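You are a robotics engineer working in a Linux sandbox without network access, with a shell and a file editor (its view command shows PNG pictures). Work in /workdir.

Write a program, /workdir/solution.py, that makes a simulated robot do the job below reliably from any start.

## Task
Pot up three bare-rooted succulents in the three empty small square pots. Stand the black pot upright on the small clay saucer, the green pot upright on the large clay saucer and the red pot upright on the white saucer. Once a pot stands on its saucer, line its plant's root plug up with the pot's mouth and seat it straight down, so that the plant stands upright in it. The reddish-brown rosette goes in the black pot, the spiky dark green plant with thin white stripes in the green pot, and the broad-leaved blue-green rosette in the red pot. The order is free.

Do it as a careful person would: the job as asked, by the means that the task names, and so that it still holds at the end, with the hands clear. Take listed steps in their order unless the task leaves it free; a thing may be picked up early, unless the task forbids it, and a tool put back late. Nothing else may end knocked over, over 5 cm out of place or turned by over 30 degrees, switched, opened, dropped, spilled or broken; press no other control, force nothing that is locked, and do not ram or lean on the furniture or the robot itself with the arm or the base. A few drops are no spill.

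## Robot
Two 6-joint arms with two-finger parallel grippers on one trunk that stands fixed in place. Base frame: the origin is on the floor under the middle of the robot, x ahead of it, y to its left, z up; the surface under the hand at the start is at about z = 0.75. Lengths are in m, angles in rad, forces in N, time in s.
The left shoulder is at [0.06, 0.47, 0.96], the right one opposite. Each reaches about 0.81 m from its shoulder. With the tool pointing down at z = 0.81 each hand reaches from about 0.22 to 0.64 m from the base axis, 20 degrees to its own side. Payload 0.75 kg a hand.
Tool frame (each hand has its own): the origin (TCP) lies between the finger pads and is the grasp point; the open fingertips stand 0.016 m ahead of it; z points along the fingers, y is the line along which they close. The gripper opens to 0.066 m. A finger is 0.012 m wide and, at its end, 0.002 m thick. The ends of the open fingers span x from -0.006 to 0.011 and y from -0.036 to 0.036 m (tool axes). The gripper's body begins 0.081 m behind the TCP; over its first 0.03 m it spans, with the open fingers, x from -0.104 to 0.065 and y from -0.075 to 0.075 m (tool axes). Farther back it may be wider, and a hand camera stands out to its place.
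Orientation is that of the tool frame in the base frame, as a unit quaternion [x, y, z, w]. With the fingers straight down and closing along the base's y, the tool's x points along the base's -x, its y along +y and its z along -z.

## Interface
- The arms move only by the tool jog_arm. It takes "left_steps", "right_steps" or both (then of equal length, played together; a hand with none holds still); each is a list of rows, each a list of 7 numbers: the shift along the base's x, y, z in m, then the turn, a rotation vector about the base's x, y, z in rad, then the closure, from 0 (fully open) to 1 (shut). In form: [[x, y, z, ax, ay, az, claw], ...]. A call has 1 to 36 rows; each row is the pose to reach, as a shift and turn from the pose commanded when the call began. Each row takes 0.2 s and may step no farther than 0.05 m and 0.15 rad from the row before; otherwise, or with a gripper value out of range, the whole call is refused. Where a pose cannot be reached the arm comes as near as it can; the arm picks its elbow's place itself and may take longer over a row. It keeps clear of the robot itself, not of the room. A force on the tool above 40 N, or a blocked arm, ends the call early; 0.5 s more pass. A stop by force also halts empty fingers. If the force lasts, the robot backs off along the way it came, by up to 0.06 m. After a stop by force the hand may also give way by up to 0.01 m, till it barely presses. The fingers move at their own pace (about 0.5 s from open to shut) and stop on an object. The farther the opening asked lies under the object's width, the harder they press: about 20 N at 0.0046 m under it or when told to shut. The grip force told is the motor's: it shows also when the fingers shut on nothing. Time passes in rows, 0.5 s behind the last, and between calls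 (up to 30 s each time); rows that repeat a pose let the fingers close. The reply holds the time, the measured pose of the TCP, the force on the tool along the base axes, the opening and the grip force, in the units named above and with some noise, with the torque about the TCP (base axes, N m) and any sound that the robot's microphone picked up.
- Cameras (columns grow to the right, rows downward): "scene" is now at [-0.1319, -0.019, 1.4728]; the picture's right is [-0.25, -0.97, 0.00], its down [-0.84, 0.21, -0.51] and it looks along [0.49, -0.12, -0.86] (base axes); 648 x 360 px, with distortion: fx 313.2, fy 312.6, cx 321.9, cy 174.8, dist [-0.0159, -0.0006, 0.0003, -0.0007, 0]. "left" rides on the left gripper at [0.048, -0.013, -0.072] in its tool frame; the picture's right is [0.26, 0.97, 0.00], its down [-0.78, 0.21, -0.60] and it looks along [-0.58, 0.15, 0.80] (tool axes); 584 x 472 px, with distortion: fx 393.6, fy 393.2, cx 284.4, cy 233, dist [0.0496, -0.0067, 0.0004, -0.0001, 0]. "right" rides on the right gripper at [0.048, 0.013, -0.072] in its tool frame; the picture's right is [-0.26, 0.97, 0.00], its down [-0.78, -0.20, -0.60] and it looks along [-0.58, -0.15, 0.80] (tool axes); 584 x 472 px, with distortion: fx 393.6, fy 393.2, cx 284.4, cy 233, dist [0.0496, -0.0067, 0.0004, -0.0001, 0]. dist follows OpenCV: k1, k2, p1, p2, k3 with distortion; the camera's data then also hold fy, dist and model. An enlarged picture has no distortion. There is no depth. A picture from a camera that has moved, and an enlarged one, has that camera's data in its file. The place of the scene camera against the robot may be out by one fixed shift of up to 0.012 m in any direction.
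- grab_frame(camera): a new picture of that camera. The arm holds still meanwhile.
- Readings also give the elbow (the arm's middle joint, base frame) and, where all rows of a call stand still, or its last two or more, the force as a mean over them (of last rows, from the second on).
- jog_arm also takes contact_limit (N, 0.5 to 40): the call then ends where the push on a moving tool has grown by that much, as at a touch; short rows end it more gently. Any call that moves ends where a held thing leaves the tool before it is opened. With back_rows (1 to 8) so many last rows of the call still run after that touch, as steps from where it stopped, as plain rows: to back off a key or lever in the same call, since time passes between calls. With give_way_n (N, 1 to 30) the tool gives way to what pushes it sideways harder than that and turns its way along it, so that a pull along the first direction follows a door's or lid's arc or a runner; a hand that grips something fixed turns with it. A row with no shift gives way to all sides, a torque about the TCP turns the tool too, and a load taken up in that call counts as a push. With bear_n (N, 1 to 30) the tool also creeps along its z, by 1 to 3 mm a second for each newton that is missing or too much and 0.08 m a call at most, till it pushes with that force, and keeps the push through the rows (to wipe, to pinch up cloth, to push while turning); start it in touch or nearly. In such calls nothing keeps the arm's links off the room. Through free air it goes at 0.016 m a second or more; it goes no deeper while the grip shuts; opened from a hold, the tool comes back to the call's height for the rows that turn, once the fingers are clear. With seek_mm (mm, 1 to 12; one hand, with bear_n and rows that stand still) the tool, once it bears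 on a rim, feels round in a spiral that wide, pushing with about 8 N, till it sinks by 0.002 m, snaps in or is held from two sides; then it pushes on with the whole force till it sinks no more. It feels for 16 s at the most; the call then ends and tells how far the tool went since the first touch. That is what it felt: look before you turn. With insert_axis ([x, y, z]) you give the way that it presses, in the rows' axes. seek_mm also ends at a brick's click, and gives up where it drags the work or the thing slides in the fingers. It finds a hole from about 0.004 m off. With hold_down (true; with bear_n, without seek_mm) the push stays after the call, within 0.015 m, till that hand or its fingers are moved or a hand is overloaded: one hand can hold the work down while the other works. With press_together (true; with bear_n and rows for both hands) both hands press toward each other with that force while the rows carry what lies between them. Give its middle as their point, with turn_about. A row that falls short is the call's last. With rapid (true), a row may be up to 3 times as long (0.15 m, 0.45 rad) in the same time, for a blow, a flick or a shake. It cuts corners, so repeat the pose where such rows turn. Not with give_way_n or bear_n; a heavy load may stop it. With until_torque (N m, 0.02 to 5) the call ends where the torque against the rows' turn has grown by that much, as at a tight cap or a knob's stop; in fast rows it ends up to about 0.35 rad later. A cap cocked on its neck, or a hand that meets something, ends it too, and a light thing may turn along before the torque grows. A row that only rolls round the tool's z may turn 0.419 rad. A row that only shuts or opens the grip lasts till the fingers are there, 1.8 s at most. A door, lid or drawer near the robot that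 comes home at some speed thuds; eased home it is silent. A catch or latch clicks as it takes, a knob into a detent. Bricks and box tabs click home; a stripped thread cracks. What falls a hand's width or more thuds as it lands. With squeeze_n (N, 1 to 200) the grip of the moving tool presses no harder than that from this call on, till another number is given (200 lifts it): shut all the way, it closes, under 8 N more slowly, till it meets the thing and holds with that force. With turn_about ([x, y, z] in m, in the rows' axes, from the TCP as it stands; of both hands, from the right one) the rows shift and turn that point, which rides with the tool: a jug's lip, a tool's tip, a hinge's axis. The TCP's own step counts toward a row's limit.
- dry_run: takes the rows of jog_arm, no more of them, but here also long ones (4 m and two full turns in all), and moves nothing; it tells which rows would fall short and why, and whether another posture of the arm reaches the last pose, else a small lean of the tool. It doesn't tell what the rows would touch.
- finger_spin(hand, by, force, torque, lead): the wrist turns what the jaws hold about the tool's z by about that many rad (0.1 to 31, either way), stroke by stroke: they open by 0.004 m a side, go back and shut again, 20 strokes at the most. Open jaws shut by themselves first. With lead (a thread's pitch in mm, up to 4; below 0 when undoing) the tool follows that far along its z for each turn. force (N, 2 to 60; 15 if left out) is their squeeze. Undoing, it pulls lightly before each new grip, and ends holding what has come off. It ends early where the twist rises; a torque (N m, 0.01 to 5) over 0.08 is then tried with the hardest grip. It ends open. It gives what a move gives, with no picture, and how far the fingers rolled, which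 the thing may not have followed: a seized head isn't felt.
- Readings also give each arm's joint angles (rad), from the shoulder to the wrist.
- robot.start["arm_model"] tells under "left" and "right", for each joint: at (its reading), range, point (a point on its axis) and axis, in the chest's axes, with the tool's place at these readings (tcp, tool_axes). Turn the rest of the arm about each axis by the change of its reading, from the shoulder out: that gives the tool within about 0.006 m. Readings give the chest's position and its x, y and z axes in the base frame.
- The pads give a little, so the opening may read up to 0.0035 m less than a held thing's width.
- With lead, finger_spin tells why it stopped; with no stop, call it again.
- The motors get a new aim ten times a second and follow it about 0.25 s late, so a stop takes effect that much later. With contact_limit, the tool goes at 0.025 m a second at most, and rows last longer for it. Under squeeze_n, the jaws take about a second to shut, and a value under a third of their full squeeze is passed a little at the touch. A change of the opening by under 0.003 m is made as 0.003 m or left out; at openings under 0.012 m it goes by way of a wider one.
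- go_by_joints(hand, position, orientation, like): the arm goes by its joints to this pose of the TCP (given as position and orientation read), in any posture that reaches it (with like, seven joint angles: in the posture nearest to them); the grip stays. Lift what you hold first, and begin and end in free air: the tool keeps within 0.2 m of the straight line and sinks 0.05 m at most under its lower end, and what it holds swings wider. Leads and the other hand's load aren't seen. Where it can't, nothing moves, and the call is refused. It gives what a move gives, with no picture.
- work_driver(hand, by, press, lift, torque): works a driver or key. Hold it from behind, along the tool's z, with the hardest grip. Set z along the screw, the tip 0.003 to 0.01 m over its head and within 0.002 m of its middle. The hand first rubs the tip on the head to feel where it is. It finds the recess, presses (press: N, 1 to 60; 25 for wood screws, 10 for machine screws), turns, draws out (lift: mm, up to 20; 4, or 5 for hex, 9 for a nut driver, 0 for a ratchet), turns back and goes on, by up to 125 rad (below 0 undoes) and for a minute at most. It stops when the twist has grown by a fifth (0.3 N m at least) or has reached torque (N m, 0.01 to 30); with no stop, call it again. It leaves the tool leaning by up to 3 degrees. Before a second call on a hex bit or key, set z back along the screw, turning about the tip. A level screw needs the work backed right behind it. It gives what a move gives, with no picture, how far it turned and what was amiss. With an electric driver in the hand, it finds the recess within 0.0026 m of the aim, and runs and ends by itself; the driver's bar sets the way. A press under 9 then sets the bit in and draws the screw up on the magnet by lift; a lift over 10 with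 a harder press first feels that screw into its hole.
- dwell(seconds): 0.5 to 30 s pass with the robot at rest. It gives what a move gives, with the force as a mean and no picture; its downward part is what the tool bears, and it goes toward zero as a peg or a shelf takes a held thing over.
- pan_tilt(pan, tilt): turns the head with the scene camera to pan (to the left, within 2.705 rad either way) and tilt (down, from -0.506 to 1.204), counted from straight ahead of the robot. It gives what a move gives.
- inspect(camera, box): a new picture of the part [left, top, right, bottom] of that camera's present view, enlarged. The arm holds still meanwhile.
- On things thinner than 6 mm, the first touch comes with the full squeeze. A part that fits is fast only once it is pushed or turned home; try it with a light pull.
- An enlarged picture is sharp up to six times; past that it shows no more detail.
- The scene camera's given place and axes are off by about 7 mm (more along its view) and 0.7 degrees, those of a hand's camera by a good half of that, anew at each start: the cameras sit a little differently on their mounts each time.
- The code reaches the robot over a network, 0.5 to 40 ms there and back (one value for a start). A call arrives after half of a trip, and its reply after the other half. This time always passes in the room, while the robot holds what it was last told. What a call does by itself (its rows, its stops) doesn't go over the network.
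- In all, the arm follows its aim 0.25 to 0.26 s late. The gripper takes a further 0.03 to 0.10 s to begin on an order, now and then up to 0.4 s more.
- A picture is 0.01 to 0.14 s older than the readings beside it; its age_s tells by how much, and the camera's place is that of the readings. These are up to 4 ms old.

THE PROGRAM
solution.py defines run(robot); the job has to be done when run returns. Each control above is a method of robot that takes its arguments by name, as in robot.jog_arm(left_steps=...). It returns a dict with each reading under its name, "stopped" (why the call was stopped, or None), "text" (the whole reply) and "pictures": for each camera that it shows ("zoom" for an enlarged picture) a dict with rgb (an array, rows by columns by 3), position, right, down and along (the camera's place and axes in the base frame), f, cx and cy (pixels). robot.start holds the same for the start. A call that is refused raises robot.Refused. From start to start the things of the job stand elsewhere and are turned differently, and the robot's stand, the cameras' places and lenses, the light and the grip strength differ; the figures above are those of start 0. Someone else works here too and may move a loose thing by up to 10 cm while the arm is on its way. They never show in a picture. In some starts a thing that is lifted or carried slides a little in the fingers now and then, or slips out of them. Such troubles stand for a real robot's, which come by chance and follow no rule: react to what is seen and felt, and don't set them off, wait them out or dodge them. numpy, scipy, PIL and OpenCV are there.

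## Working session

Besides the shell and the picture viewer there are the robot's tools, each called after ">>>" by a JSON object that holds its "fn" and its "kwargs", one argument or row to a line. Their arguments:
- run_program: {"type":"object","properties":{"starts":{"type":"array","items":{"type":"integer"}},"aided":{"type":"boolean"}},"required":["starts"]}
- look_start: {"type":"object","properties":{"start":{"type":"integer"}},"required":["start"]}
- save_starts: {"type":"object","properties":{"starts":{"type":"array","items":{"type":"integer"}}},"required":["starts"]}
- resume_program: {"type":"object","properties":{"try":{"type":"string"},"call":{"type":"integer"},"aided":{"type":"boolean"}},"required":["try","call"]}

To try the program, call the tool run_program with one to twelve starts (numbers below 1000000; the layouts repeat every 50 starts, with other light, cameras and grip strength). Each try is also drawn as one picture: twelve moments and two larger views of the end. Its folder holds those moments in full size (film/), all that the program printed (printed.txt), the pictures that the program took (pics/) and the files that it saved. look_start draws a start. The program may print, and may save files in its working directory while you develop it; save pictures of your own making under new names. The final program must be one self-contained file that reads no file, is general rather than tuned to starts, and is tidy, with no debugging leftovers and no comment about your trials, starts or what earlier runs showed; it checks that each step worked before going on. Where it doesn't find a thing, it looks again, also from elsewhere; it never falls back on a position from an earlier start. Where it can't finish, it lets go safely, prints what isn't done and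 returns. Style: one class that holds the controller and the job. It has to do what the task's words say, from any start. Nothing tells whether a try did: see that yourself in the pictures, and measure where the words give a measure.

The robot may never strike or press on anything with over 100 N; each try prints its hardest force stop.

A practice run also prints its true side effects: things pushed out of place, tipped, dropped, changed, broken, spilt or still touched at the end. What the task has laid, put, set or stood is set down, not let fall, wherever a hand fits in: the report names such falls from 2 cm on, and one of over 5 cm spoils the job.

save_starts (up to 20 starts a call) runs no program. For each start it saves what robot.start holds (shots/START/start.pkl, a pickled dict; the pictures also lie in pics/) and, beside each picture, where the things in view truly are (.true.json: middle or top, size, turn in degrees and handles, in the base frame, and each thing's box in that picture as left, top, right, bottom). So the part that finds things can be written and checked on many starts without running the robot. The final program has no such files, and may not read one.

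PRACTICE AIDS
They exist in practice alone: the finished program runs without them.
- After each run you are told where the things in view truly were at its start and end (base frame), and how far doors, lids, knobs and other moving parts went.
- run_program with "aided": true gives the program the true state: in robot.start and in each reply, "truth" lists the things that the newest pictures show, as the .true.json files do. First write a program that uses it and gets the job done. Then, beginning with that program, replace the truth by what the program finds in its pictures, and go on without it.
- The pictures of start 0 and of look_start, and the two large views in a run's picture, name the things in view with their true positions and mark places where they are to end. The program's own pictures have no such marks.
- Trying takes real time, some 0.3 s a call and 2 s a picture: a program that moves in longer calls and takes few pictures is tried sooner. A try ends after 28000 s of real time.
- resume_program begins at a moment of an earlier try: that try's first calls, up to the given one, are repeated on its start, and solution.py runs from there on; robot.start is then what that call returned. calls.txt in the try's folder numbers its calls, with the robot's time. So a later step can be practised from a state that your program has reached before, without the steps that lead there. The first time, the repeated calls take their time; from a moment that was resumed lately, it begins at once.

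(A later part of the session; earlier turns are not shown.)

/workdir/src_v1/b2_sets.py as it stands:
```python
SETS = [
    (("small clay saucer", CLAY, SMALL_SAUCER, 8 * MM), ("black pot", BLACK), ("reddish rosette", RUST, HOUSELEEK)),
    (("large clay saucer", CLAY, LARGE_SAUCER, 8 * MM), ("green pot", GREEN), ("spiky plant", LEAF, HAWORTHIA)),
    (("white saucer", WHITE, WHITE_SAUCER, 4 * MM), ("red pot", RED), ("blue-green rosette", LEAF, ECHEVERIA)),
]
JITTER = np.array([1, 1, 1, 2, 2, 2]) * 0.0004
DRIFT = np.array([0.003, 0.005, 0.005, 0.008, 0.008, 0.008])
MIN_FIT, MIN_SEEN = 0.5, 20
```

>>> {"fn": "run_program", "kwargs": {
  "starts": [50,51,52,53,54,55,56,57,58,59,60,61],
  "aided": true
}}

```text
start 50: the program ran to its end; ended at 418 s after 223 calls; force stops 0; side effects: none; picture: runs/019_start50/film.png
truly, at the start (base frame, m): red houseleek nursery pot middle [0.351, 0.126, 0.779], turned -12.0 degrees; pot saucer top [0.467, 0.118, 0.758], turned -85.0 degrees; zebra haworthia nursery pot middle [0.324, -0.072, 0.779], turned -172.0 degrees; clay saucer top [0.458, -0.107, 0.758], turned 88.0 degrees; blue echeveria nursery pot middle [0.322, -0.431, 0.779], turned -141.0 degrees; saucer top [0.482, -0.385, 0.754], turned 101.0 degrees; red houseleek middle [0.468, 0.272, 0.793], turned -145.0 degrees; pot spare top [0.351, 0.126, 0.753], turned -12.0 degrees; zebra haworthia middle [0.306, 0.045, 0.803], turned -12.0 degrees; pot spare top [0.324, -0.072, 0.753], turned -172.0 degrees; blue echeveria middle [0.309, -0.158, 0.797], turned -30.0 degrees; pot red top [0.322, -0.431, 0.753], turned -141.0 degrees; clay saucer middle [0.458, -0.107, 0.764], turned 88.0 degrees; plant saucer middle [0.467, 0.118, 0.76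], turned -85.0 degrees; white saucer middle [0.482, -0.385, 0.761], turned 101.0 degrees; green echeveria middle [0.705, -0.231, 0.801], turned -89.0 degrees
truly, at the end (base frame, m): red houseleek nursery pot middle [0.464, 0.114, 0.787], turned 47.0 degrees; zebra haworthia nursery pot middle [0.458, -0.108, 0.787], turned 135.0 degrees; clay saucer top [0.458, -0.107, 0.758], turned 88.0 degrees; blue echeveria nursery pot middle [0.481, -0.387, 0.783], turned -79.0 degrees; saucer top [0.482, -0.385, 0.754], turned 101.0 degrees; red houseleek middle [0.464, 0.116, 0.804], turned 135.0 degrees; pot spare top [0.464, 0.114, 0.761], turned 47.0 degrees; zebra haworthia middle [0.46, -0.11, 0.814], turned -45.0 degrees; pot spare top [0.458, -0.108, 0.761], turned 135.0 degrees; blue echeveria middle [0.484, -0.391, 0.804], turned 10.0 degrees; pot red top [0.481, -0.387, 0.757], turned -79.0 degrees; white saucer middle [0.482, -0.385, 0.761], turned 101.0 degrees; watering jug middle [0.635, 0.535, 0.822], turned 110.0 degrees; metal scoop middle [0.595, 0.25, 0.771], turned 82.0 degrees; clay saucer middle [0.458, -0.107, 0.764], turned 88.0 degrees

start 51: the program ran to its end; ended at 414 s after 224 calls; force stops 0; side effects: none; picture: runs/019_start51/film.png
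truly, at the start (base frame, m): red houseleek nursery pot middle [0.435, 0.073, 0.779], turned 113.0 degrees; pot saucer top [0.491, 0.184, 0.758], turned -14.0 degrees; zebra haworthia nursery pot middle [0.347, -0.112, 0.779], turned -100.0 degrees; clay saucer top [0.51, -0.05, 0.758], turned -90.0 degrees; blue echeveria nursery pot middle [0.417, -0.448, 0.779], turned -150.0 degrees; saucer top [0.521, -0.243, 0.754], turned 94.0 degrees; red houseleek middle [0.5, 0.337, 0.793], turned 133.0 degrees; pot spare top [0.435, 0.073, 0.753], turned 113.0 degrees; zebra haworthia middle [0.352, 0.04, 0.803], turned -104.0 degrees; pot spare top [0.347, -0.112, 0.753], turned -100.0 degrees; blue echeveria middle [0.354, -0.256, 0.797], turned 18.0 degrees; pot red top [0.417, -0.448, 0.753], turned -150.0 degrees; white saucer middle [0.521, -0.243, 0.761], turned 94.0 degrees; plant saucer middle [0.491, 0.184, 0.76], turned -14.0 degrees; clay saucer middle [0.51, -0.05, 0.764], turned -90.0 degrees; metal scoop middle [0.645, 0.25, 0.771], turned 82.0 degrees
truly, at the end (base frame, m): red houseleek nursery pot middle [0.489, 0.18, 0.787], turned 75.0 degrees; pot saucer top [0.491, 0.184, 0.758], turned -14.0 degrees; zebra haworthia nursery pot middle [0.518, -0.045, 0.787], turned -44.0 degrees; clay saucer top [0.51, -0.05, 0.758], turned -90.0 degrees; blue echeveria nursery pot middle [0.521, -0.242, 0.783], turned -153.0 degrees; saucer top [0.521, -0.243, 0.754], turned 94.0 degrees; red houseleek middle [0.491, 0.18, 0.804], turned 75.0 degrees; pot spare top [0.489, 0.18, 0.761], turned 75.0 degrees; zebra haworthia middle [0.516, -0.047, 0.814], turned -133.0 degrees; pot spare top [0.518, -0.045, 0.761], turned -44.0 degrees; blue echeveria middle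 [0.525, -0.246, 0.804], turned 29.0 degrees; pot red top [0.521, -0.242, 0.757], turned -153.0 degrees; white saucer middle [0.521, -0.243, 0.761], turned 94.0 degrees; plant saucer middle [0.491, 0.184, 0.76], turned -14.0 degrees; watering jug middle [0.685, 0.535, 0.822], turned 110.0 degrees
truly, parts that move: plant mister trigger turns from 0 (shut) to 20 (open) degrees: -0 at the start, -0 to -0 on the way, -0 at the end

start 52: the program ran to its end; ended at 440 s after 231 calls; force stops 0; side effects: none; picture: runs/019_start52/film.png
truly, at the start (base frame, m): red houseleek nursery pot middle [0.307, 0.126, 0.779], turned 152.0 degrees; pot saucer top [0.449, 0.098, 0.758], turned 60.0 degrees; zebra haworthia nursery pot middle [0.3, -0.112, 0.779], turned 56.0 degrees; clay saucer top [0.485, -0.087, 0.758], turned 29.0 degrees; blue echeveria nursery pot middle [0.333, -0.41, 0.779], turned 18.0 degrees; saucer top [0.519, -0.352, 0.754], turned -160.0 degrees; red houseleek middle [0.293, 0.235, 0.793], turned -174.0 degrees; pot spare top [0.307, 0.126, 0.753], turned 152.0 degrees; zebra haworthia middle [0.308, -0.011, 0.803], turned -70.0 degrees; blue echeveria middle [0.305, -0.272, 0.797], turned -84.0 degrees; pot red top [0.333, -0.41, 0.753], turned 18.0 degrees; plant saucer middle [0.449, 0.098, 0.76], turned 60.0 degrees; clay saucer middle [0.485, -0.087, 0.764], turned 29.0 degrees; white saucer middle [0.519, -0.352, 0.761], turned -160.0 degrees
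truly, at the end (base frame, m): red houseleek nursery pot middle [0.448, 0.097, 0.787], turned -134.0 degrees; pot saucer top [0.449, 0.098, 0.758], turned 60.0 degrees; zebra haworthia nursery pot middle [0.487, -0.082, 0.787], turned 133.0 degrees; clay saucer top [0.485, -0.087, 0.758], turned 29.0 degrees; blue echeveria nursery pot middle [0.517, -0.353, 0.783], turned -4.0 degrees; saucer top [0.519, -0.352, 0.754], turned -160.0 degrees; red houseleek middle [0.449, 0.099, 0.804], turned 136.0 degrees; pot spare top [0.448, 0.097, 0.761], turned -134.0 degrees; zebra haworthia middle [0.49, -0.084, 0.814], turned -47.0 degrees; pot spare top [0.487, -0.082, 0.761], turned 133.0 degrees; blue echeveria middle [0.52, -0.356, 0.804], turned -4.0 degrees; pot red top [0.517, -0.353, 0.757], turned -4.0 degrees; white saucer middle [0.519, -0.352, 0.761], turned -160.0 degrees; watering jug middle [0.635, 0.535, 0.822], turned 110.0 degrees; metal scoop middle [0.595, 0.25, 0.771], turned 82.0 degrees
the green pot is not where it should be

start 53: the program ran to its end; ended at 473 s after 248 calls; force stops 0; side effects: none; picture: runs/019_start53/film.png
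truly, at the start (base frame, m): red houseleek nursery pot middle [0.344, 0.185, 0.779], turned 22.0 degrees; pot saucer top [0.445, 0.278, 0.758], turned 5.0 degrees; zebra haworthia nursery pot middle [0.394, -0.206, 0.779], turned 106.0 degrees; clay saucer top [0.474, -0.06, 0.758], turned 175.0 degrees; blue echeveria nursery pot middle [0.322, -0.401, 0.779], turned -14.0 degrees; saucer top [0.481, -0.386, 0.754], turned 96.0 degrees; red houseleek middle [0.312, 0.316, 0.793], turned 85.0 degrees; pot spare top [0.344, 0.185, 0.753], turned 22.0 degrees; zebra haworthia middle [0.305, 0.013, 0.803], turned -176.0 degrees; pot spare top [0.394, -0.206, 0.753], turned 106.0 degrees; blue echeveria middle [0.304, -0.179, 0.797], turned -67.0 degrees; pot red top [0.322, -0.401, 0.753], turned -14.0 degrees; clay saucer middle [0.474, -0.06, 0.764], turned 175.0 degrees; plant saucer middle [0.445, 0.278, 0.76], turned 5.0 degrees; white saucer middle [0.481, -0.386, 0.761], turned 96.0 degrees
truly, at the end (base frame, m): red houseleek nursery pot middle [0.444, 0.278, 0.787], turned 62.0 degrees; pot saucer top [0.445, 0.278, 0.758], turned 6.0 degrees; zebra haworthia nursery pot middle [0.468, -0.061, 0.787], turned 35.0 degrees; blue echeveria nursery pot middle [0.481, -0.386, 0.783], turned 101.0 degrees; saucer top [0.481, -0.386, 0.754], turned 96.0 degrees; red houseleek middle [0.445, 0.278, 0.804], turned 62.0 degrees; pot spare top [0.444, 0.278, 0.761], turned 62.0 degrees; zebra haworthia middle [0.465, -0.062, 0.814], turned -144.0 degrees; pot spare top [0.468, -0.061, 0.761], turned 35.0 degrees; blue echeveria middle [0.485, -0.389, 0.804], turned 11.0 degrees; pot red top [0.481, -0.386, 0.757], turned 101.0 degrees; white saucer middle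 [0.481, -0.386, 0.761], turned 96.0 degrees; plant saucer middle [0.445, 0.278, 0.76], turned 6.0 degrees; watering jug middle [0.635, 0.535, 0.822], turned 110.0 degrees; metal scoop middle [0.595, 0.25, 0.771], turned 82.0 degrees
the spiky plant is not where it should be

start 54: the program ran to its end; ended at 621 s after 321 calls; force stops 0; side effects: none; picture: runs/019_start54/film.png
truly, at the start (base frame, m): red houseleek nursery pot middle [0.283, 0.076, 0.779], turned 20.0 degrees; pot saucer top [0.412, 0.138, 0.758], turned -85.0 degrees; zebra haworthia nursery pot middle [0.272, -0.105, 0.779], turned -81.0 degrees; clay saucer top [0.433, -0.07, 0.758], turned 115.0 degrees; blue echeveria nursery pot middle [0.353, -0.452, 0.779], turned -70.0 degrees; saucer top [0.395, -0.288, 0.754], turned -91.0 degrees; red houseleek middle [0.288, 0.31, 0.793], turned 73.0 degrees; zebra haworthia middle [0.268, -0.019, 0.803], turned -94.0 degrees; blue echeveria middle [0.251, -0.207, 0.797], turned 175.0 degrees; pot red top [0.353, -0.452, 0.753], turned -70.0 degrees; clay saucer middle [0.433, -0.07, 0.764], turned 115.0 degrees; plant saucer middle [0.412, 0.138, 0.76], turned -85.0 degrees; white saucer middle [0.395, -0.288, 0.761], turned -91.0 degrees; metal scoop middle [0.545, 0.2, 0.771], turned 82.0 degrees; potting mix tub middle [0.625, -0.015, 0.785], turned -90.0 degrees; spoon middle [0.622, 0.2, 0.759], turned -84.0 degrees
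truly, at the end (base frame, m): red houseleek nursery pot middle [0.414, 0.14, 0.787], turned 48.0 degrees; pot saucer top [0.412, 0.138, 0.758], turned -85.0 degrees; zebra haworthia nursery pot middle [0.432, -0.067, 0.787], turned -144.0 degrees; clay saucer top [0.433, -0.07, 0.758], turned 115.0 degrees; blue echeveria nursery pot middle [0.408, -0.284, 0.78], turned -68.0 degrees; saucer top [0.395, -0.288, 0.754], turned -91.0 degrees; red houseleek middle [0.417, 0.139, 0.804], turned 48.0 degrees; pot spare top [0.414, 0.14, 0.761], turned 48.0 degrees; zebra haworthia middle [0.433, -0.07, 0.814], turned -55.0 degrees; blue echeveria middle [0.386, -0.287, 0.783], turned -158.0 degrees; pot red top [0.431, -0.274, 0.774], turned -68.0 degrees; white saucer middle [0.395, -0.288, 0.761], turned -91.0 degrees; watering jug middle [0.585, 0.485, 0.822], turned 110.0 degrees; plant saucer middle [0.412, 0.138, 0.76], turned -85.0 degrees; metal scoop middle [0.545, 0.2, 0.771], turned 82.0 degrees; plant mister trigger middle [0.715, 0.261, 0.93], turned to -0.0 degrees (shut 0.0, open 20.0)
truly, parts that move: plant mister trigger turns from 0 (shut) to 20 (open) degrees: -0 at the start, -0 to -0 on the way, -0 at the end
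the blue-green rosette is not where it should be
the red pot is not where it should be
Not done: the red pot
Not done: the blue-green rosette

start 55: the program ran to its end; ended at 571 s after 339 calls; force stops 0; side effects: saucer was pushed out of place; picture: runs/019_start55/film.png
truly, at the start (base frame, m): red houseleek nursery pot middle [0.248, 0.324, 0.779], turned 62.0 degrees; pot saucer top [0.401, 0.34, 0.758], turned 113.0 degrees; zebra haworthia nursery pot middle [0.273, -0.031, 0.779], turned 88.0 degrees; clay saucer top [0.45, 0.05, 0.758], turned -12.0 degrees; blue echeveria nursery pot middle [0.342, -0.373, 0.779], turned -7.0 degrees; saucer top [0.444, -0.19, 0.754], turned -14.0 degrees; red houseleek middle [0.265, 0.421, 0.793], turned 163.0 degrees; pot spare top [0.248, 0.324, 0.753], turned 62.0 degrees; zebra haworthia middle [0.294, 0.106, 0.803], turned -62.0 degrees; pot spare top [0.273, -0.031, 0.753], turned 88.0 degrees; blue echeveria middle [0.272, -0.14, 0.797], turned 6.0 degrees; pot red top [0.342, -0.373, 0.753], turned -7.0 degrees; white saucer middle [0.444, -0.19, 0.761], turned -14.0 degrees; clay saucer middle [0.45, 0.05, 0.764], turned -12.0 degrees; plant saucer middle [0.401, 0.34, 0.76], turned 113.0 degrees
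truly, at the end (base frame, m): red houseleek nursery pot middle [0.398, 0.342, 0.787], turned 70.0 degrees; pot saucer top [0.401, 0.34, 0.758], turned 113.0 degrees; zebra haworthia nursery pot middle [0.445, 0.049, 0.787], turned 141.0 degrees; blue echeveria nursery pot middle [0.426, -0.163, 0.783], turned -55.0 degrees; saucer top [0.417, -0.139, 0.754], turned -17.0 degrees; red houseleek middle [0.401, 0.343, 0.804], turned 70.0 degrees; pot spare top [0.398, 0.342, 0.761], turned 70.0 degrees; zebra haworthia middle [0.443, 0.047, 0.814], turned -128.0 degrees; blue echeveria middle [0.412, -0.108, 0.782], turned -177.0 degrees; pot red top [0.426, -0.163, 0.757], turned -55.0 degrees; plant saucer middle [0.401, 0.34, 0.76], turned 113.0 degrees; watering jug middle [0.585, 0.585, 0.822], turned 110.0 degrees; metal scoop middle [0.545, 0.3, 0.771], turned 82.0 degrees; white saucer middle [0.417, -0.139, 0.761], turned -17.0 degrees; plant mister trigger middle [0.715, 0.361, 0.93], turned to -0.0 degrees (shut 0.0, open 20.0); spoon middle [0.622, 0.3, 0.759], turned -84.0 degrees
truly, parts that move: plant mister trigger turns from 0 (shut) to 20 (open) degrees: -0 at the start, -0 to -0 on the way, -0 at the end
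   STOP 62 stopped in row 12 (right hand): the held thing left the tool; the commanded pose is now th
the right arm was stopped: stopped in row 12 (right hand): the held thing left the tool; the commanded pose is now the measured one
the red pot is not where it should be
the black pot is not where it should be
Not done: the red pot
Not done: the blue-green rosette

start 56: the program ran to its end; ended at 553 s after 270 calls; force stops 0; side effects: none; picture: runs/019_start56/film.png
truly, at the start (base frame, m): red houseleek nursery pot middle [0.322, 0.17, 0.779], turned -58.0 degrees; pot saucer top [0.457, 0.111, 0.758], turned 116.0 degrees; zebra haworthia nursery pot middle [0.308, -0.106, 0.779], turned 11.0 degrees; clay saucer top [0.46, -0.05, 0.758], turned -90.0 degrees; blue echeveria nursery pot middle [0.299, -0.283, 0.779], turned -171.0 degrees; saucer top [0.51, -0.255, 0.754], turned -112.0 degrees; red houseleek middle [0.418, 0.266, 0.793], turned -57.0 degrees; pot spare top [0.322, 0.17, 0.753], turned -58.0 degrees; zebra haworthia middle [0.317, -0.007, 0.803], turned -139.0 degrees; blue echeveria middle [0.318, -0.195, 0.797], turned 120.0 degrees; plant saucer middle [0.457, 0.111, 0.76], turned 116.0 degrees; white saucer middle [0.51, -0.255, 0.761], turned -112.0 degrees; clay saucer middle [0.46, -0.05, 0.764], turned -90.0 degrees; metal scoop middle [0.595, 0.25, 0.771], turned 82.0 degrees; green echeveria middle [0.705, -0.231, 0.801], turned -89.0 degrees; green echeveria nursery pot middle [0.709, -0.229, 0.779], turned -89.0 degrees
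truly, at the end (base frame, m): red houseleek nursery pot middle [0.456, 0.113, 0.787], turned -129.0 degrees; pot saucer top [0.457, 0.111, 0.758], turned 116.0 degrees; zebra haworthia nursery pot middle [0.461, -0.05, 0.787], turned -41.0 degrees; clay saucer top [0.46, -0.05, 0.758], turned -90.0 degrees; blue echeveria nursery pot middle [0.509, -0.255, 0.783], turned 115.0 degrees; saucer top [0.51, -0.255, 0.754], turned -112.0 degrees; red houseleek middle [0.458, 0.112, 0.804], turned 51.0 degrees; pot spare top [0.456, 0.113, 0.761], turned -129.0 degrees; zebra haworthia middle [0.46, -0.047, 0.814], turned 139.0 degrees; pot spare top [0.461, -0.05, 0.761], turned -41.0 degrees; blue echeveria middle [0.512, -0.257, 0.804], turned 25.0 degrees; pot red top [0.509, -0.255, 0.757], turned 115.0 degrees; white saucer middle [0.51, -0.255, 0.761], turned -112.0 degrees; watering jug middle [0.635, 0.535, 0.822], turned 110.0 degrees; metal scoop middle [0.595, 0.25, 0.771], turned 82.0 degrees
truly, parts that move: plant mister trigger turns from 0 (shut) to 20 (open) degrees: -0 at the start, -0 to -0 on the way, -0 at the end
the blue-green rosette is not where it should be

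start 57: the program ran to its end; ended at 415 s after 213 calls; force stops 0; side effects: none; picture: runs/019_start57/film.png
truly, at the start (base frame, m): red houseleek nursery pot middle [0.368, 0.178, 0.779], turned -170.0 degrees; pot saucer top [0.475, 0.14, 0.758], turned -93.0 degrees; zebra haworthia nursery pot middle [0.308, -0.111, 0.779], turned -80.0 degrees; clay saucer top [0.498, -0.029, 0.758], turned 3.0 degrees; blue echeveria nursery pot middle [0.319, -0.363, 0.779], turned 152.0 degrees; saucer top [0.493, -0.366, 0.754], turned -96.0 degrees; red houseleek middle [0.346, 0.41, 0.793], turned 169.0 degrees; pot spare top [0.368, 0.178, 0.753], turned -170.0 degrees; zebra haworthia middle [0.342, 0.002, 0.803], turned 179.0 degrees; pot spare top [0.308, -0.111, 0.753], turned -80.0 degrees; blue echeveria middle [0.299, -0.213, 0.797], turned -100.0 degrees; pot red top [0.319, -0.363, 0.753], turned 152.0 degrees; plant saucer middle [0.475, 0.14, 0.76], turned -93.0 degrees; clay saucer middle [0.498, -0.029, 0.764], turned 3.0 degrees; metal scoop middle [0.595, 0.25, 0.771], turned 82.0 degrees; potting mix tub middle [0.675, 0.035, 0.785], turned -90.0 degrees
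truly, at the end (base frame, m): red houseleek nursery pot middle [0.47, 0.14, 0.787], turned 142.0 degrees; pot saucer top [0.475, 0.14, 0.758], turned -93.0 degrees; zebra haworthia nursery pot middle [0.497, -0.031, 0.787], turned -55.0 degrees; clay saucer top [0.498, -0.029, 0.758], turned 3.0 degrees; blue echeveria nursery pot middle [0.493, -0.372, 0.783], turned 104.0 degrees; saucer top [0.493, -0.366, 0.754], turned -96.0 degrees; red houseleek middle [0.472, 0.139, 0.804], turned 52.0 degrees; pot spare top [0.47, 0.14, 0.761], turned 142.0 degrees; zebra haworthia middle [0.496, -0.03, 0.814], turned 124.0 degrees; pot spare top [0.497, -0.031, 0.761], turned -55.0 degrees; blue echeveria middle [0.49, -0.369, 0.804], turned -165.0 degrees; pot red top [0.493, -0.372, 0.757], turned 104.0 degrees; white saucer middle [0.493, -0.366, 0.761], turned -96.0 degrees; watering jug middle [0.635, 0.535, 0.822], turned 110.0 degrees; metal scoop middle [0.595, 0.25, 0.771], turned 82.0 degrees; plant saucer middle [0.475, 0.14, 0.76], turned -93.0 degrees

start 58: the program ran to its end; ended at 444 s after 227 calls; force stops 0; side effects: none; picture: runs/019_start58/film.png
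truly, at the start (base frame, m): red houseleek nursery pot middle [0.353, 0.151, 0.779], turned -101.0 degrees; pot saucer top [0.49, 0.248, 0.758], turned -87.0 degrees; zebra haworthia nursery pot middle [0.375, -0.089, 0.779], turned 133.0 degrees; clay saucer top [0.538, -0.012, 0.758], turned -16.0 degrees; blue echeveria nursery pot middle [0.379, -0.39, 0.779], turned -82.0 degrees; saucer top [0.561, -0.305, 0.754], turned -118.0 degrees; red houseleek middle [0.354, 0.306, 0.793], turned -145.0 degrees; pot spare top [0.353, 0.151, 0.753], turned -101.0 degrees; zebra haworthia middle [0.375, 0.05, 0.803], turned 30.0 degrees; pot spare top [0.375, -0.089, 0.753], turned 133.0 degrees; blue echeveria middle [0.353, -0.211, 0.797], turned -43.0 degrees; pot red top [0.379, -0.39, 0.753], turned -82.0 degrees; white saucer middle [0.561, -0.305, 0.761], turned -118.0 degrees; plant saucer middle [0.49, 0.248, 0.76], turned -87.0 degrees; clay saucer middle [0.538, -0.012, 0.764], turned -16.0 degrees
truly, at the end (base frame, m): red houseleek nursery pot middle [0.493, 0.25, 0.787], turned -27.0 degrees; pot saucer top [0.49, 0.248, 0.758], turned -87.0 degrees; zebra haworthia nursery pot middle [0.535, -0.012, 0.787], turned 47.0 degrees; clay saucer top [0.538, -0.012, 0.758], turned -16.0 degrees; blue echeveria nursery pot middle [0.56, -0.304, 0.783], turned -162.0 degrees; saucer top [0.561, -0.305, 0.754], turned -118.0 degrees; red houseleek middle [0.491, 0.249, 0.804], turned -117.0 degrees; pot spare top [0.493, 0.25, 0.761], turned -27.0 degrees; zebra haworthia middle [0.536, -0.015, 0.814], turned -42.0 degrees; pot spare top [0.535, -0.012, 0.761], turned 47.0 degrees; blue echeveria middle [0.564, -0.308, 0.804], turned 17.0 degrees; pot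 red top [0.56, -0.304, 0.757], turned -162.0 degrees; plant saucer middle [0.49, 0.248, 0.76], turned -87.0 degrees; white saucer middle [0.561, -0.305, 0.761], turned -118.0 degrees; watering jug middle [0.685, 0.535, 0.822], turned 110.0 degrees
truly, parts that move: plant mister trigger turns from 0 (shut) to 20 (open) degrees: -0 at the start, -0 to -0 on the way, -0 at the end
the red pot is not where it should be

start 59: the program ran to its end; ended at 485 s after 253 calls; force stops 0; side effects: none; picture: runs/019_start59/film.png
truly, at the start (base frame, m): red houseleek nursery pot middle [0.342, 0.169, 0.779], turned -68.0 degrees; pot saucer top [0.451, 0.248, 0.758], turned 172.0 degrees; zebra haworthia nursery pot middle [0.323, -0.097, 0.779], turned 167.0 degrees; clay saucer top [0.486, -0.033, 0.758], turned -159.0 degrees; blue echeveria nursery pot middle [0.306, -0.37, 0.779], turned -58.0 degrees; saucer top [0.509, -0.337, 0.754], turned -150.0 degrees; red houseleek middle [0.313, 0.297, 0.793], turned -102.0 degrees; pot spare top [0.342, 0.169, 0.753], turned -68.0 degrees; zebra haworthia middle [0.31, -0.012, 0.803], turned -104.0 degrees; pot spare top [0.323, -0.097, 0.753], turned 167.0 degrees; blue echeveria middle [0.311, -0.226, 0.797], turned 74.0 degrees; pot red top [0.306, -0.37, 0.753], turned -58.0 degrees; plant saucer middle [0.451, 0.248, 0.76], turned 172.0 degrees; clay saucer middle [0.486, -0.033, 0.764], turned -159.0 degrees; white saucer middle [0.509, -0.337, 0.761], turned -150.0 degrees; metal scoop middle [0.595, 0.25, 0.771], turned 82.0 degrees
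truly, at the end (base frame, m): red houseleek nursery pot middle [0.453, 0.248, 0.787], turned -29.0 degrees; pot saucer top [0.451, 0.248, 0.758], turned 172.0 degrees; zebra haworthia nursery pot middle [0.486, -0.033, 0.787], turned 129.0 degrees; clay saucer top [0.486, -0.033, 0.758], turned -159.0 degrees; blue echeveria nursery pot middle [0.503, -0.337, 0.783], turned -165.0 degrees; saucer top [0.509, -0.337, 0.754], turned -150.0 degrees; red houseleek middle [0.45, 0.247, 0.804], turned -118.0 degrees; pot spare top [0.453, 0.248, 0.761], turned -29.0 degrees; zebra haworthia middle [0.487, -0.035, 0.814], turned -53.0 degrees; pot spare top [0.486, -0.033, 0.761], turned 129.0 degrees; blue echeveria middle [0.505, -0.34, 0.804], turned 16.0 degrees; pot red top [0.503, -0.337, 0.757], turned -165.0 degrees; white saucer middle [0.509, -0.337, 0.761], turned -150.0 degrees; plant saucer middle [0.451, 0.248, 0.76], turned 172.0 degrees; watering jug middle [0.635, 0.535, 0.822], turned 110.0 degrees; metal scoop middle [0.595, 0.25, 0.771], turned 82.0 degrees
the blue-green rosette is not where it should be

start 60: the program ran to its end; ended at 443 s after 235 calls; force stops 0; side effects: none; picture: runs/019_start60/film.png
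truly, at the start (base frame, m): red houseleek nursery pot middle [0.245, 0.165, 0.779], turned 96.0 degrees; pot saucer top [0.412, 0.201, 0.758], turned 121.0 degrees; zebra haworthia nursery pot middle [0.269, -0.111, 0.779], turned -50.0 degrees; clay saucer top [0.439, -0.043, 0.758], turned -92.0 degrees; blue echeveria nursery pot middle [0.373, -0.397, 0.779], turned 12.0 degrees; saucer top [0.41, -0.25, 0.754], turned -90.0 degrees; red houseleek middle [0.261, 0.293, 0.793], turned 152.0 degrees; pot spare top [0.245, 0.165, 0.753], turned 96.0 degrees; zebra haworthia middle [0.25, 0.028, 0.803], turned -69.0 degrees; blue echeveria middle [0.26, -0.275, 0.797], turned 163.0 degrees; pot red top [0.373, -0.397, 0.753], turned 12.0 degrees; plant saucer middle [0.412, 0.201, 0.76], turned 121.0 degrees; clay saucer middle [0.439, -0.043, 0.764], turned -92.0 degrees; white saucer middle [0.41, -0.25, 0.761], turned -90.0 degrees; metal scoop middle [0.545, 0.25, 0.771], turned 82.0 degrees; potting mix tub middle [0.625, 0.035, 0.785], turned -90.0 degrees
truly, at the end (base frame, m): red houseleek nursery pot middle [0.414, 0.202, 0.787], turned 145.0 degrees; pot saucer top [0.412, 0.201, 0.758], turned 121.0 degrees; zebra haworthia nursery pot middle [0.441, -0.046, 0.787], turned -120.0 degrees; clay saucer top [0.439, -0.043, 0.758], turned -92.0 degrees; blue echeveria nursery pot middle [0.41, -0.25, 0.783], turned 32.0 degrees; saucer top [0.41, -0.25, 0.754], turned -90.0 degrees; red houseleek middle [0.415, 0.202, 0.804], turned 55.0 degrees; pot spare top [0.414, 0.202, 0.761], turned 145.0 degrees; zebra haworthia middle [0.444, -0.048, 0.814], turned -29.0 degrees; pot spare top [0.441, -0.046, 0.761], turned -120.0 degrees; blue echeveria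 middle [0.414, -0.252, 0.804], turned 33.0 degrees; pot red top [0.41, -0.25, 0.757], turned 32.0 degrees; white saucer middle [0.41, -0.25, 0.761], turned -90.0 degrees; watering jug middle [0.585, 0.535, 0.822], turned 110.0 degrees; plant saucer middle [0.412, 0.201, 0.76], turned 121.0 degrees; metal scoop middle [0.545, 0.25, 0.771], turned 82.0 degrees
truly, parts that move: plant mister trigger turns from 0 (shut) to 20 (open) degrees: -0 at the start, -0 to -0 on the way, -0 at the end

start 61: the program ran to its end; ended at 402 s after 216 calls; force stops 0; side effects: none; picture: runs/019_start61/film.png
truly, at the start (base frame, m): red houseleek nursery pot middle [0.296, 0.077, 0.779], turned 46.0 degrees; pot saucer top [0.435, 0.138, 0.758], turned -96.0 degrees; zebra haworthia nursery pot middle [0.296, -0.154, 0.779], turned -179.0 degrees; clay saucer top [0.473, -0.061, 0.758], turned 154.0 degrees; blue echeveria nursery pot middle [0.318, -0.464, 0.779], turned 16.0 degrees; saucer top [0.503, -0.314, 0.754], turned -34.0 degrees; red houseleek middle [0.361, 0.289, 0.793], turned -36.0 degrees; pot spare top [0.296, 0.077, 0.753], turned 46.0 degrees; zebra haworthia middle [0.309, -0.016, 0.803], turned 73.0 degrees; blue echeveria middle [0.307, -0.247, 0.797], turned -10.0 degrees; pot red top [0.318, -0.464, 0.753], turned 16.0 degrees; plant saucer middle [0.435, 0.138, 0.76], turned -96.0 degrees; clay saucer middle [0.473, -0.061, 0.764], turned 154.0 degrees; white saucer middle [0.503, -0.314, 0.761], turned -34.0 degrees; metal scoop middle [0.595, 0.2, 0.771], turned 82.0 degrees
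truly, at the end (base frame, m): red houseleek nursery pot middle [0.437, 0.138, 0.787], turned 48.0 degrees; pot saucer top [0.435, 0.138, 0.758], turned -96.0 degrees; zebra haworthia nursery pot middle [0.469, -0.055, 0.787], turned -97.0 degrees; clay saucer top [0.473, -0.061, 0.758], turned 154.0 degrees; blue echeveria nursery pot middle [0.503, -0.314, 0.783], turned -74.0 degrees; saucer top [0.503, -0.314, 0.754], turned -34.0 degrees; red houseleek middle [0.439, 0.139, 0.804], turned 48.0 degrees; pot spare top [0.437, 0.138, 0.761], turned 48.0 degrees; zebra haworthia middle [0.466, -0.054, 0.814], turned 176.0 degrees; pot spare top [0.469, -0.055, 0.761], turned -97.0 degrees; blue echeveria middle [0.506, -0.317, 0.804], turned 15.0 degrees; pot red top [0.503, -0.314, 0.757], turned -74.0 degrees; white saucer middle [0.503, -0.314, 0.761], turned -34.0 degrees; watering jug middle [0.635, 0.485, 0.822], turned 110.0 degrees; plant saucer middle [0.435, 0.138, 0.76], turned -96.0 degrees; metal scoop middle [0.595, 0.2, 0.771], turned 82.0 degrees
```

```bash
cd /workdir && ls && wc -l src/*.py dev/*.py && cat src/a_head.py src/b_shapes.py src/b2_sets.py
```

```text
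dev
pics
runs
shots
solution.py
src
src_v1
start0
tmp
   134 src/a_head.py
    79 src/b1_leaves.py
    35 src/b2_sets.py
    73 src/b_shapes.py
   109 src/c_vision.py
   515 src/d_class.py
    23 dev/align.py
    47 dev/arm.py
    34 dev/armfit.py
     7 dev/build.py
    72 dev/calib.py
    49 dev/carve.py
    20 dev/cols.py
  1011 dev/core.py
    50 dev/crops.py
    21 dev/crops2.py
    33 dev/ctl.py
    27 dev/ctl2.py
    60 dev/devlib.py
    20 dev/e1.py
    25 dev/e2.py
    14 dev/e3.py
    13 dev/e4.py
    18 dev/e5.py
    14 dev/e6.py
     4 dev/ed.py
    51 dev/fing.py
    23 dev/fview.py
    66 dev/hooks.py
    10 dev/kin.py
    13 dev/lay.py
    85 dev/leaffit.py
    38 dev/leaffit2.py
    19 dev/lg.py
    15 dev/mk.py
    26 dev/plugfit.py
    17 dev/prune.py
    24 dev/table.py
    31 dev/tints.py
    45 dev/truthfit.py
    33 dev/views.py
    68 dev/vis.py
    29 dev/x1.py
    12 dev/x2.py
     4 dev/x3.py
     4 dev/x4.py
    54 dev/x5.py
  3174 total
"""Pot up three succulents: each pot onto its saucer, then each plant into its pot.

Every thing is known by its shape.  Its outline is matched in the pictures, and one Kalman
filter keeps the poses of the things together with the errors of the cameras and of the arms'
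readings, so that each picture corrects all that the next move depends on.

Lengths are in m and angles in rad, but the shapes are written in mm.  A pose is a 4 x 4
matrix; a twist is a shift followed by a rotation vector.
"""
from itertools import product
from types import SimpleNamespace

import cv2
import numpy as np
from scipy import ndimage
from scipy.spatial import ConvexHull
from scipy.spatial.transform import Rotation

MM = 0.001
TABLE = 0.75
UP = np.array([0.0, 0.0, 1.0])
SIDES = {"left": 1, "right": -1}
JOINTS = [0, 1, 3, 4, 5, 6]  # the entries of a joint reading that belong to real joints


# ---------------------------------------------------------------------------- geometry

def turn(vector):
    return cv2.Rodrigues(np.asarray(vector, float))[0]


def frame(position, axes=np.eye(3)):
    pose = np.eye(4)
    pose[:3, :3], pose[:3, 3] = axes, position
    return pose


def inverse(pose):
    return frame(-pose[:3, 3] @ pose[:3, :3], pose[:3, :3].T)


def carry(pose, points):
    return points @ pose[:3, :3].T + pose[:3, 3]


def nudge(pose, twist):
    return frame(pose[:3, 3] + twist[:3], turn(twist[3:]) @ pose[:3, :3])


def shifted(pose, shift):
    return frame(pose[:3, 3] + shift, pose[:3, :3])


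def between(start, end):
    """The twist that takes one pose to another."""
    rotation = Rotation.from_matrix(end[:3, :3] @ start[:3, :3].T).as_rotvec()
    return np.r_[end[:3, 3] - start[:3, 3], rotation]


def wrap(angle, period=2 * np.pi):
    return (angle + period / 2) % period - period / 2


def heading(pose):
    """How far a thing, or the line along which a tool closes, is turned about the vertical."""
    return np.arctan2(-pose[0, 1], pose[1, 1])


def lean(pose):
    return np.arccos(np.clip(pose[2, 2], -1, 1))


def pointing(yaw, pitch=0.0):
    """The axes of a tool that points down, leant forward by pitch and then turned by yaw."""
    return turn(yaw * UP) @ turn([0, np.pi - pitch, 0])


def backed(pose, back, aside=0.0, under=0.0):
    """A tool's pose drawn back along its fingers, and shifted along its y and its x."""
    return pose @ frame([under, aside, -back])


def kinematics(links, angles):
    """The tool's pose at these joint angles, and the twist that each joint gives it."""
    pose, points, axes = np.eye(4), [], []
    for point, axis, angle in zip(links.points, links.axes, angles - links.zero):
        points.append(carry(pose, point))
        axes.append(pose[:3, :3] @ axis)
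        rotation = turn(axis * angle)
        pose = pose @ frame(point - rotation @ point, rotation)
    pose = pose @ links.tool
    return pose, np.hstack([np.cross(axes, pose[:3, 3] - points), axes]).T


def joint_angles(links, goal, angles):
    """The joint angles near the given ones that bring the tool closest to a pose."""
    for _ in range(30):
        pose, jacobian = kinematics(links, angles)
        error = between(pose, goal)
        if np.abs(error).max() < 2e-5:
            break
        step = np.linalg.solve(jacobian.T @ jacobian + 2e-5 * np.eye(6), jacobian.T @ error)
        angles = angles + step / max(1, np.abs(step).max() / 0.35)
    return angles


def bearing(links, pose):
    """The direction from an arm's shoulder to a pose."""
    x, y = pose[:2, 3] - links.points[0, :2]
    return np.arctan2(y, x)


def line(links, start, goal, step):
    """The tool's poses along a straight line, eased at both ends.  The tool turns the way
    round that keeps the wrist off its stop."""
    yaws = [bearing(links, pose) + wrap(heading(pose) - bearing(links, pose))
            for pose in (start, goal)]
    spin = np.r_[0, 0, 0, (yaws[1] - yaws[0]) * UP]
    rest = between(nudge(start, spin), goal)
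    count = max(np.linalg.norm(rest[:3]) / step, (abs(spin[5]) + np.linalg.norm(rest[3:])) / 0.1)
    shares = (1 - np.cos(np.linspace(0, np.pi, int(count * np.pi / 2) + 3)[1:])) / 2
    return [nudge(nudge(start, share * spin), share * rest) for share in shares]


def strain(links, goal):
    """How awkward a pose is for an arm; it grows fast towards the end of a joint's range."""
    angles = joint_angles(links, goal, links.zero)
    if np.abs(between(kinematics(links, angles)[0], goal)).max() > MM:
        return np.inf
    _, shoulder, elbow, twist, wrist, roll = wrap(angles)
    margins = np.array([elbow - 0.75, 2.9 - elbow, shoulder + 1.7, 1.2 - shoulder, wrist - 0.2,
                        2.1 - wrist, 1.7 - abs(twist), 3.0 - abs(roll)])
    return np.inf if margins.min() < 0 else np.exp(-margins / 0.15).sum() + 0.02 * abs(roll)

# ------------------------------------------------------------------------------ shapes

def circle(radius, height):
    angle = np.linspace(0, 2 * np.pi, 48, endpoint=False)
    return np.c_[radius * np.cos(angle), radius * np.sin(angle), np.full(48, height)]


def square(half, corner, height):
    """A level square with rounded corners."""
    angle = np.linspace(0, np.pi / 2, 4)
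    arc = np.c_[np.c_[np.cos(angle), np.sin(angle)] * corner + half - corner, np.full(4, height)]
    return np.vstack([arc @ turn(k * np.pi / 2 * UP).T for k in range(4)])


def solid(*rings):
    """One convex part through the given rings of points."""
    return np.vstack(rings)[None] * MM


def finger_parts(opening):
    """The two wedge-shaped fingers, in the tool frame."""
    wedge = np.array([[5, 0, 16], [5, 1.3, 16], [19, 0, -55], [20, 29.8, -55]]) * MM
    wedge = np.vstack([wedge, wedge * [-1, 1, 1]]) + [0, opening / 2, 0]
    return np.array([wedge, wedge * [1, -1, 1]])


def block(xs, ys, zs):
    return np.array(list(product(xs, ys, zs))) * MM


def gap(parts, points):
    """About the least distance of some points from convex parts; negative inside of one."""
    planes = [ConvexHull(part).equations for part in parts]
    return min((points @ plane[:, :3].T + plane[:, 3]).max(axis=1).min() for plane in planes)


def grips(pitches, *sides):
    """Poses of the tool in a thing's frame at several leans, each with its cost.  A side has its
    number of quarter turns, the point midway between the fingertips, and its cost."""
    return [(backed(frame(np.multiply(tips, MM), pointing(side * np.pi / 2, pitch)), FINGERTIP),
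             cost + pitch ** 2) for pitch in pitches for side, tips, cost in sides]


OPEN = 66 * MM
FINGERTIP = 16 * MM
PALM = np.array([block((-32, 32), (-75, 75), (-115, -81)),
                 block((-20, 20), (-63, 63), (-81, -55)),
                 block((32, 65), (-27, 27), (-95, -68)),
                 block((-104, -32), (-25, 25), (-130, -81)),
                 block((-35, 35), (-35, 35), (-230, -115))])
POT_HEIGHT = 57.5 * MM
POT_FLOOR = 3 * MM
PLUG_HEIGHT = 45.5 * MM
POT = solid(square(20.6, 6.6, 0), square(25.5, 7.1, 57.5))
MOUTH = solid(square(24.3, 6, 57.5))
PLUG = solid(square(19, 8, 0), square(21.9, 8, 45.5))
SMALL_SAUCER = solid(circle(43.3, 0), circle(50.2, 18.4), circle(48.9, 20))
LARGE_SAUCER = solid(circle(65.2, 0), circle(75.1, 25.8), circle(74.3, 28))
WHITE_SAUCER = solid(circle(55, 0), circle(90, 18.3))

# Weights on log red, green and blue; their sum rises by about 1 from the table to the thing.
BLACK = np.array([-6.5, -3.5, 7.5])
GREEN = np.array([-4.0, 6.3, -1.8])
RED = np.array([3.0, -2.8, 0.5])
CLAY = np.array([4.0, -3.7, 1.3])
WHITE = np.array([0.3, 0.8, 0.7])
RUST = np.array([6.0, -1.0, -4.5])
LEAF = np.array([-4.5, 5.2, 0.5])
SOIL = np.array([-9.0, 4.5, 2.0])
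GREY = np.array([-1.6, -4.5, 4.8])
SHADE = np.array([-1.3, -0.4, -0.2])


PITCHES = (0.05, 0.25, 0.45, 0.6)
POT_GRIPS = grips(PITCHES, *[(side, (0, 0, 40), 0) for side in range(4)])
# The open fingers have to pass between the leaves, which allows a plant only some grips.
HOUSELEEK_GRIPS = grips(PITCHES, (0, (2, -2.5, 40), 0.5), (1, (2, -2, 40), 0.1),
                        (2, (2, -2, 40), 0.1), (3, (2, 0, 40), 0))
HAWORTHIA_GRIPS = grips(PITCHES[2:], (0, (-3, -3.5, 39), 0.3), (1, (0, -4, 39), 0),
                        (2, (3, -4, 39), 0.3), (3, (0, 3, 39), 0))
ECHEVERIA_GRIPS = grips(PITCHES, (0, (0, -4.5, 41), 0), (2, (2, -3, 41), 0.2))
# Each thing: its name, its tint, its hue, and its shape and floor or its leaves and grips.  The hue
# is by how much log red/green, log green/blue and log brightness differ from the table's.
SETS = [
    (("white saucer", WHITE, (-0.24, -0.2, 1.1), WHITE_SAUCER, 4 * MM),
     ("red pot", RED, (0.82, 0.19, -0.1)),
     ("blue-green rosette", LEAF, (-0.34, 0.04, 0.1), ECHEVERIA, ECHEVERIA_GRIPS)),
    (("large clay saucer", CLAY, (0.18, 0.05, 0.55), LARGE_SAUCER, 8 * MM),
     ("green pot", GREEN, (-0.49, 0.12, -0.3)),
     ("spiky plant", LEAF, (-0.32, 0.04, -0.1), HAWORTHIA, HAWORTHIA_GRIPS)),
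    (("small clay saucer", CLAY, (0.25, 0.11, 0.5), SMALL_SAUCER, 8 * MM),
     ("black pot", BLACK, (-0.11, -0.15, -0.8)),
     ("reddish rosette", RUST, (0.13, 0.16, -0.3), HOUSELEEK, HOUSELEEK_GRIPS)),
]
HUES = np.array([[1, -1, 0], [0, 1, -1], [1 / 3, 1 / 3, 1 / 3]]).T
CELL = 4 * MM
AREA = np.moveaxis(np.mgrid[0.2:0.63:CELL, -0.6:0.6:CELL, TABLE:1][..., 0], 0, -1)
JITTER = np.array([1, 1, 1, 2, 2, 2]) * 0.0004
DRIFT = np.array([0.003, 0.005, 0.005, 0.008, 0.008, 0.008])
SHIFT = np.array([0.001, 0.001, 0.0003, 0.005, 0.005, 0.02])
SLIDE = np.array([0.0015, 0.0015, 0.0015, 0.03, 0.03, 0.03])
MIN_FIT, SURE_FIT, MIN_SEEN = 0.45, 0.62, 20
SQUEEZE = 8


class Setback(Exception):
    """A step did not go as it should."""
```

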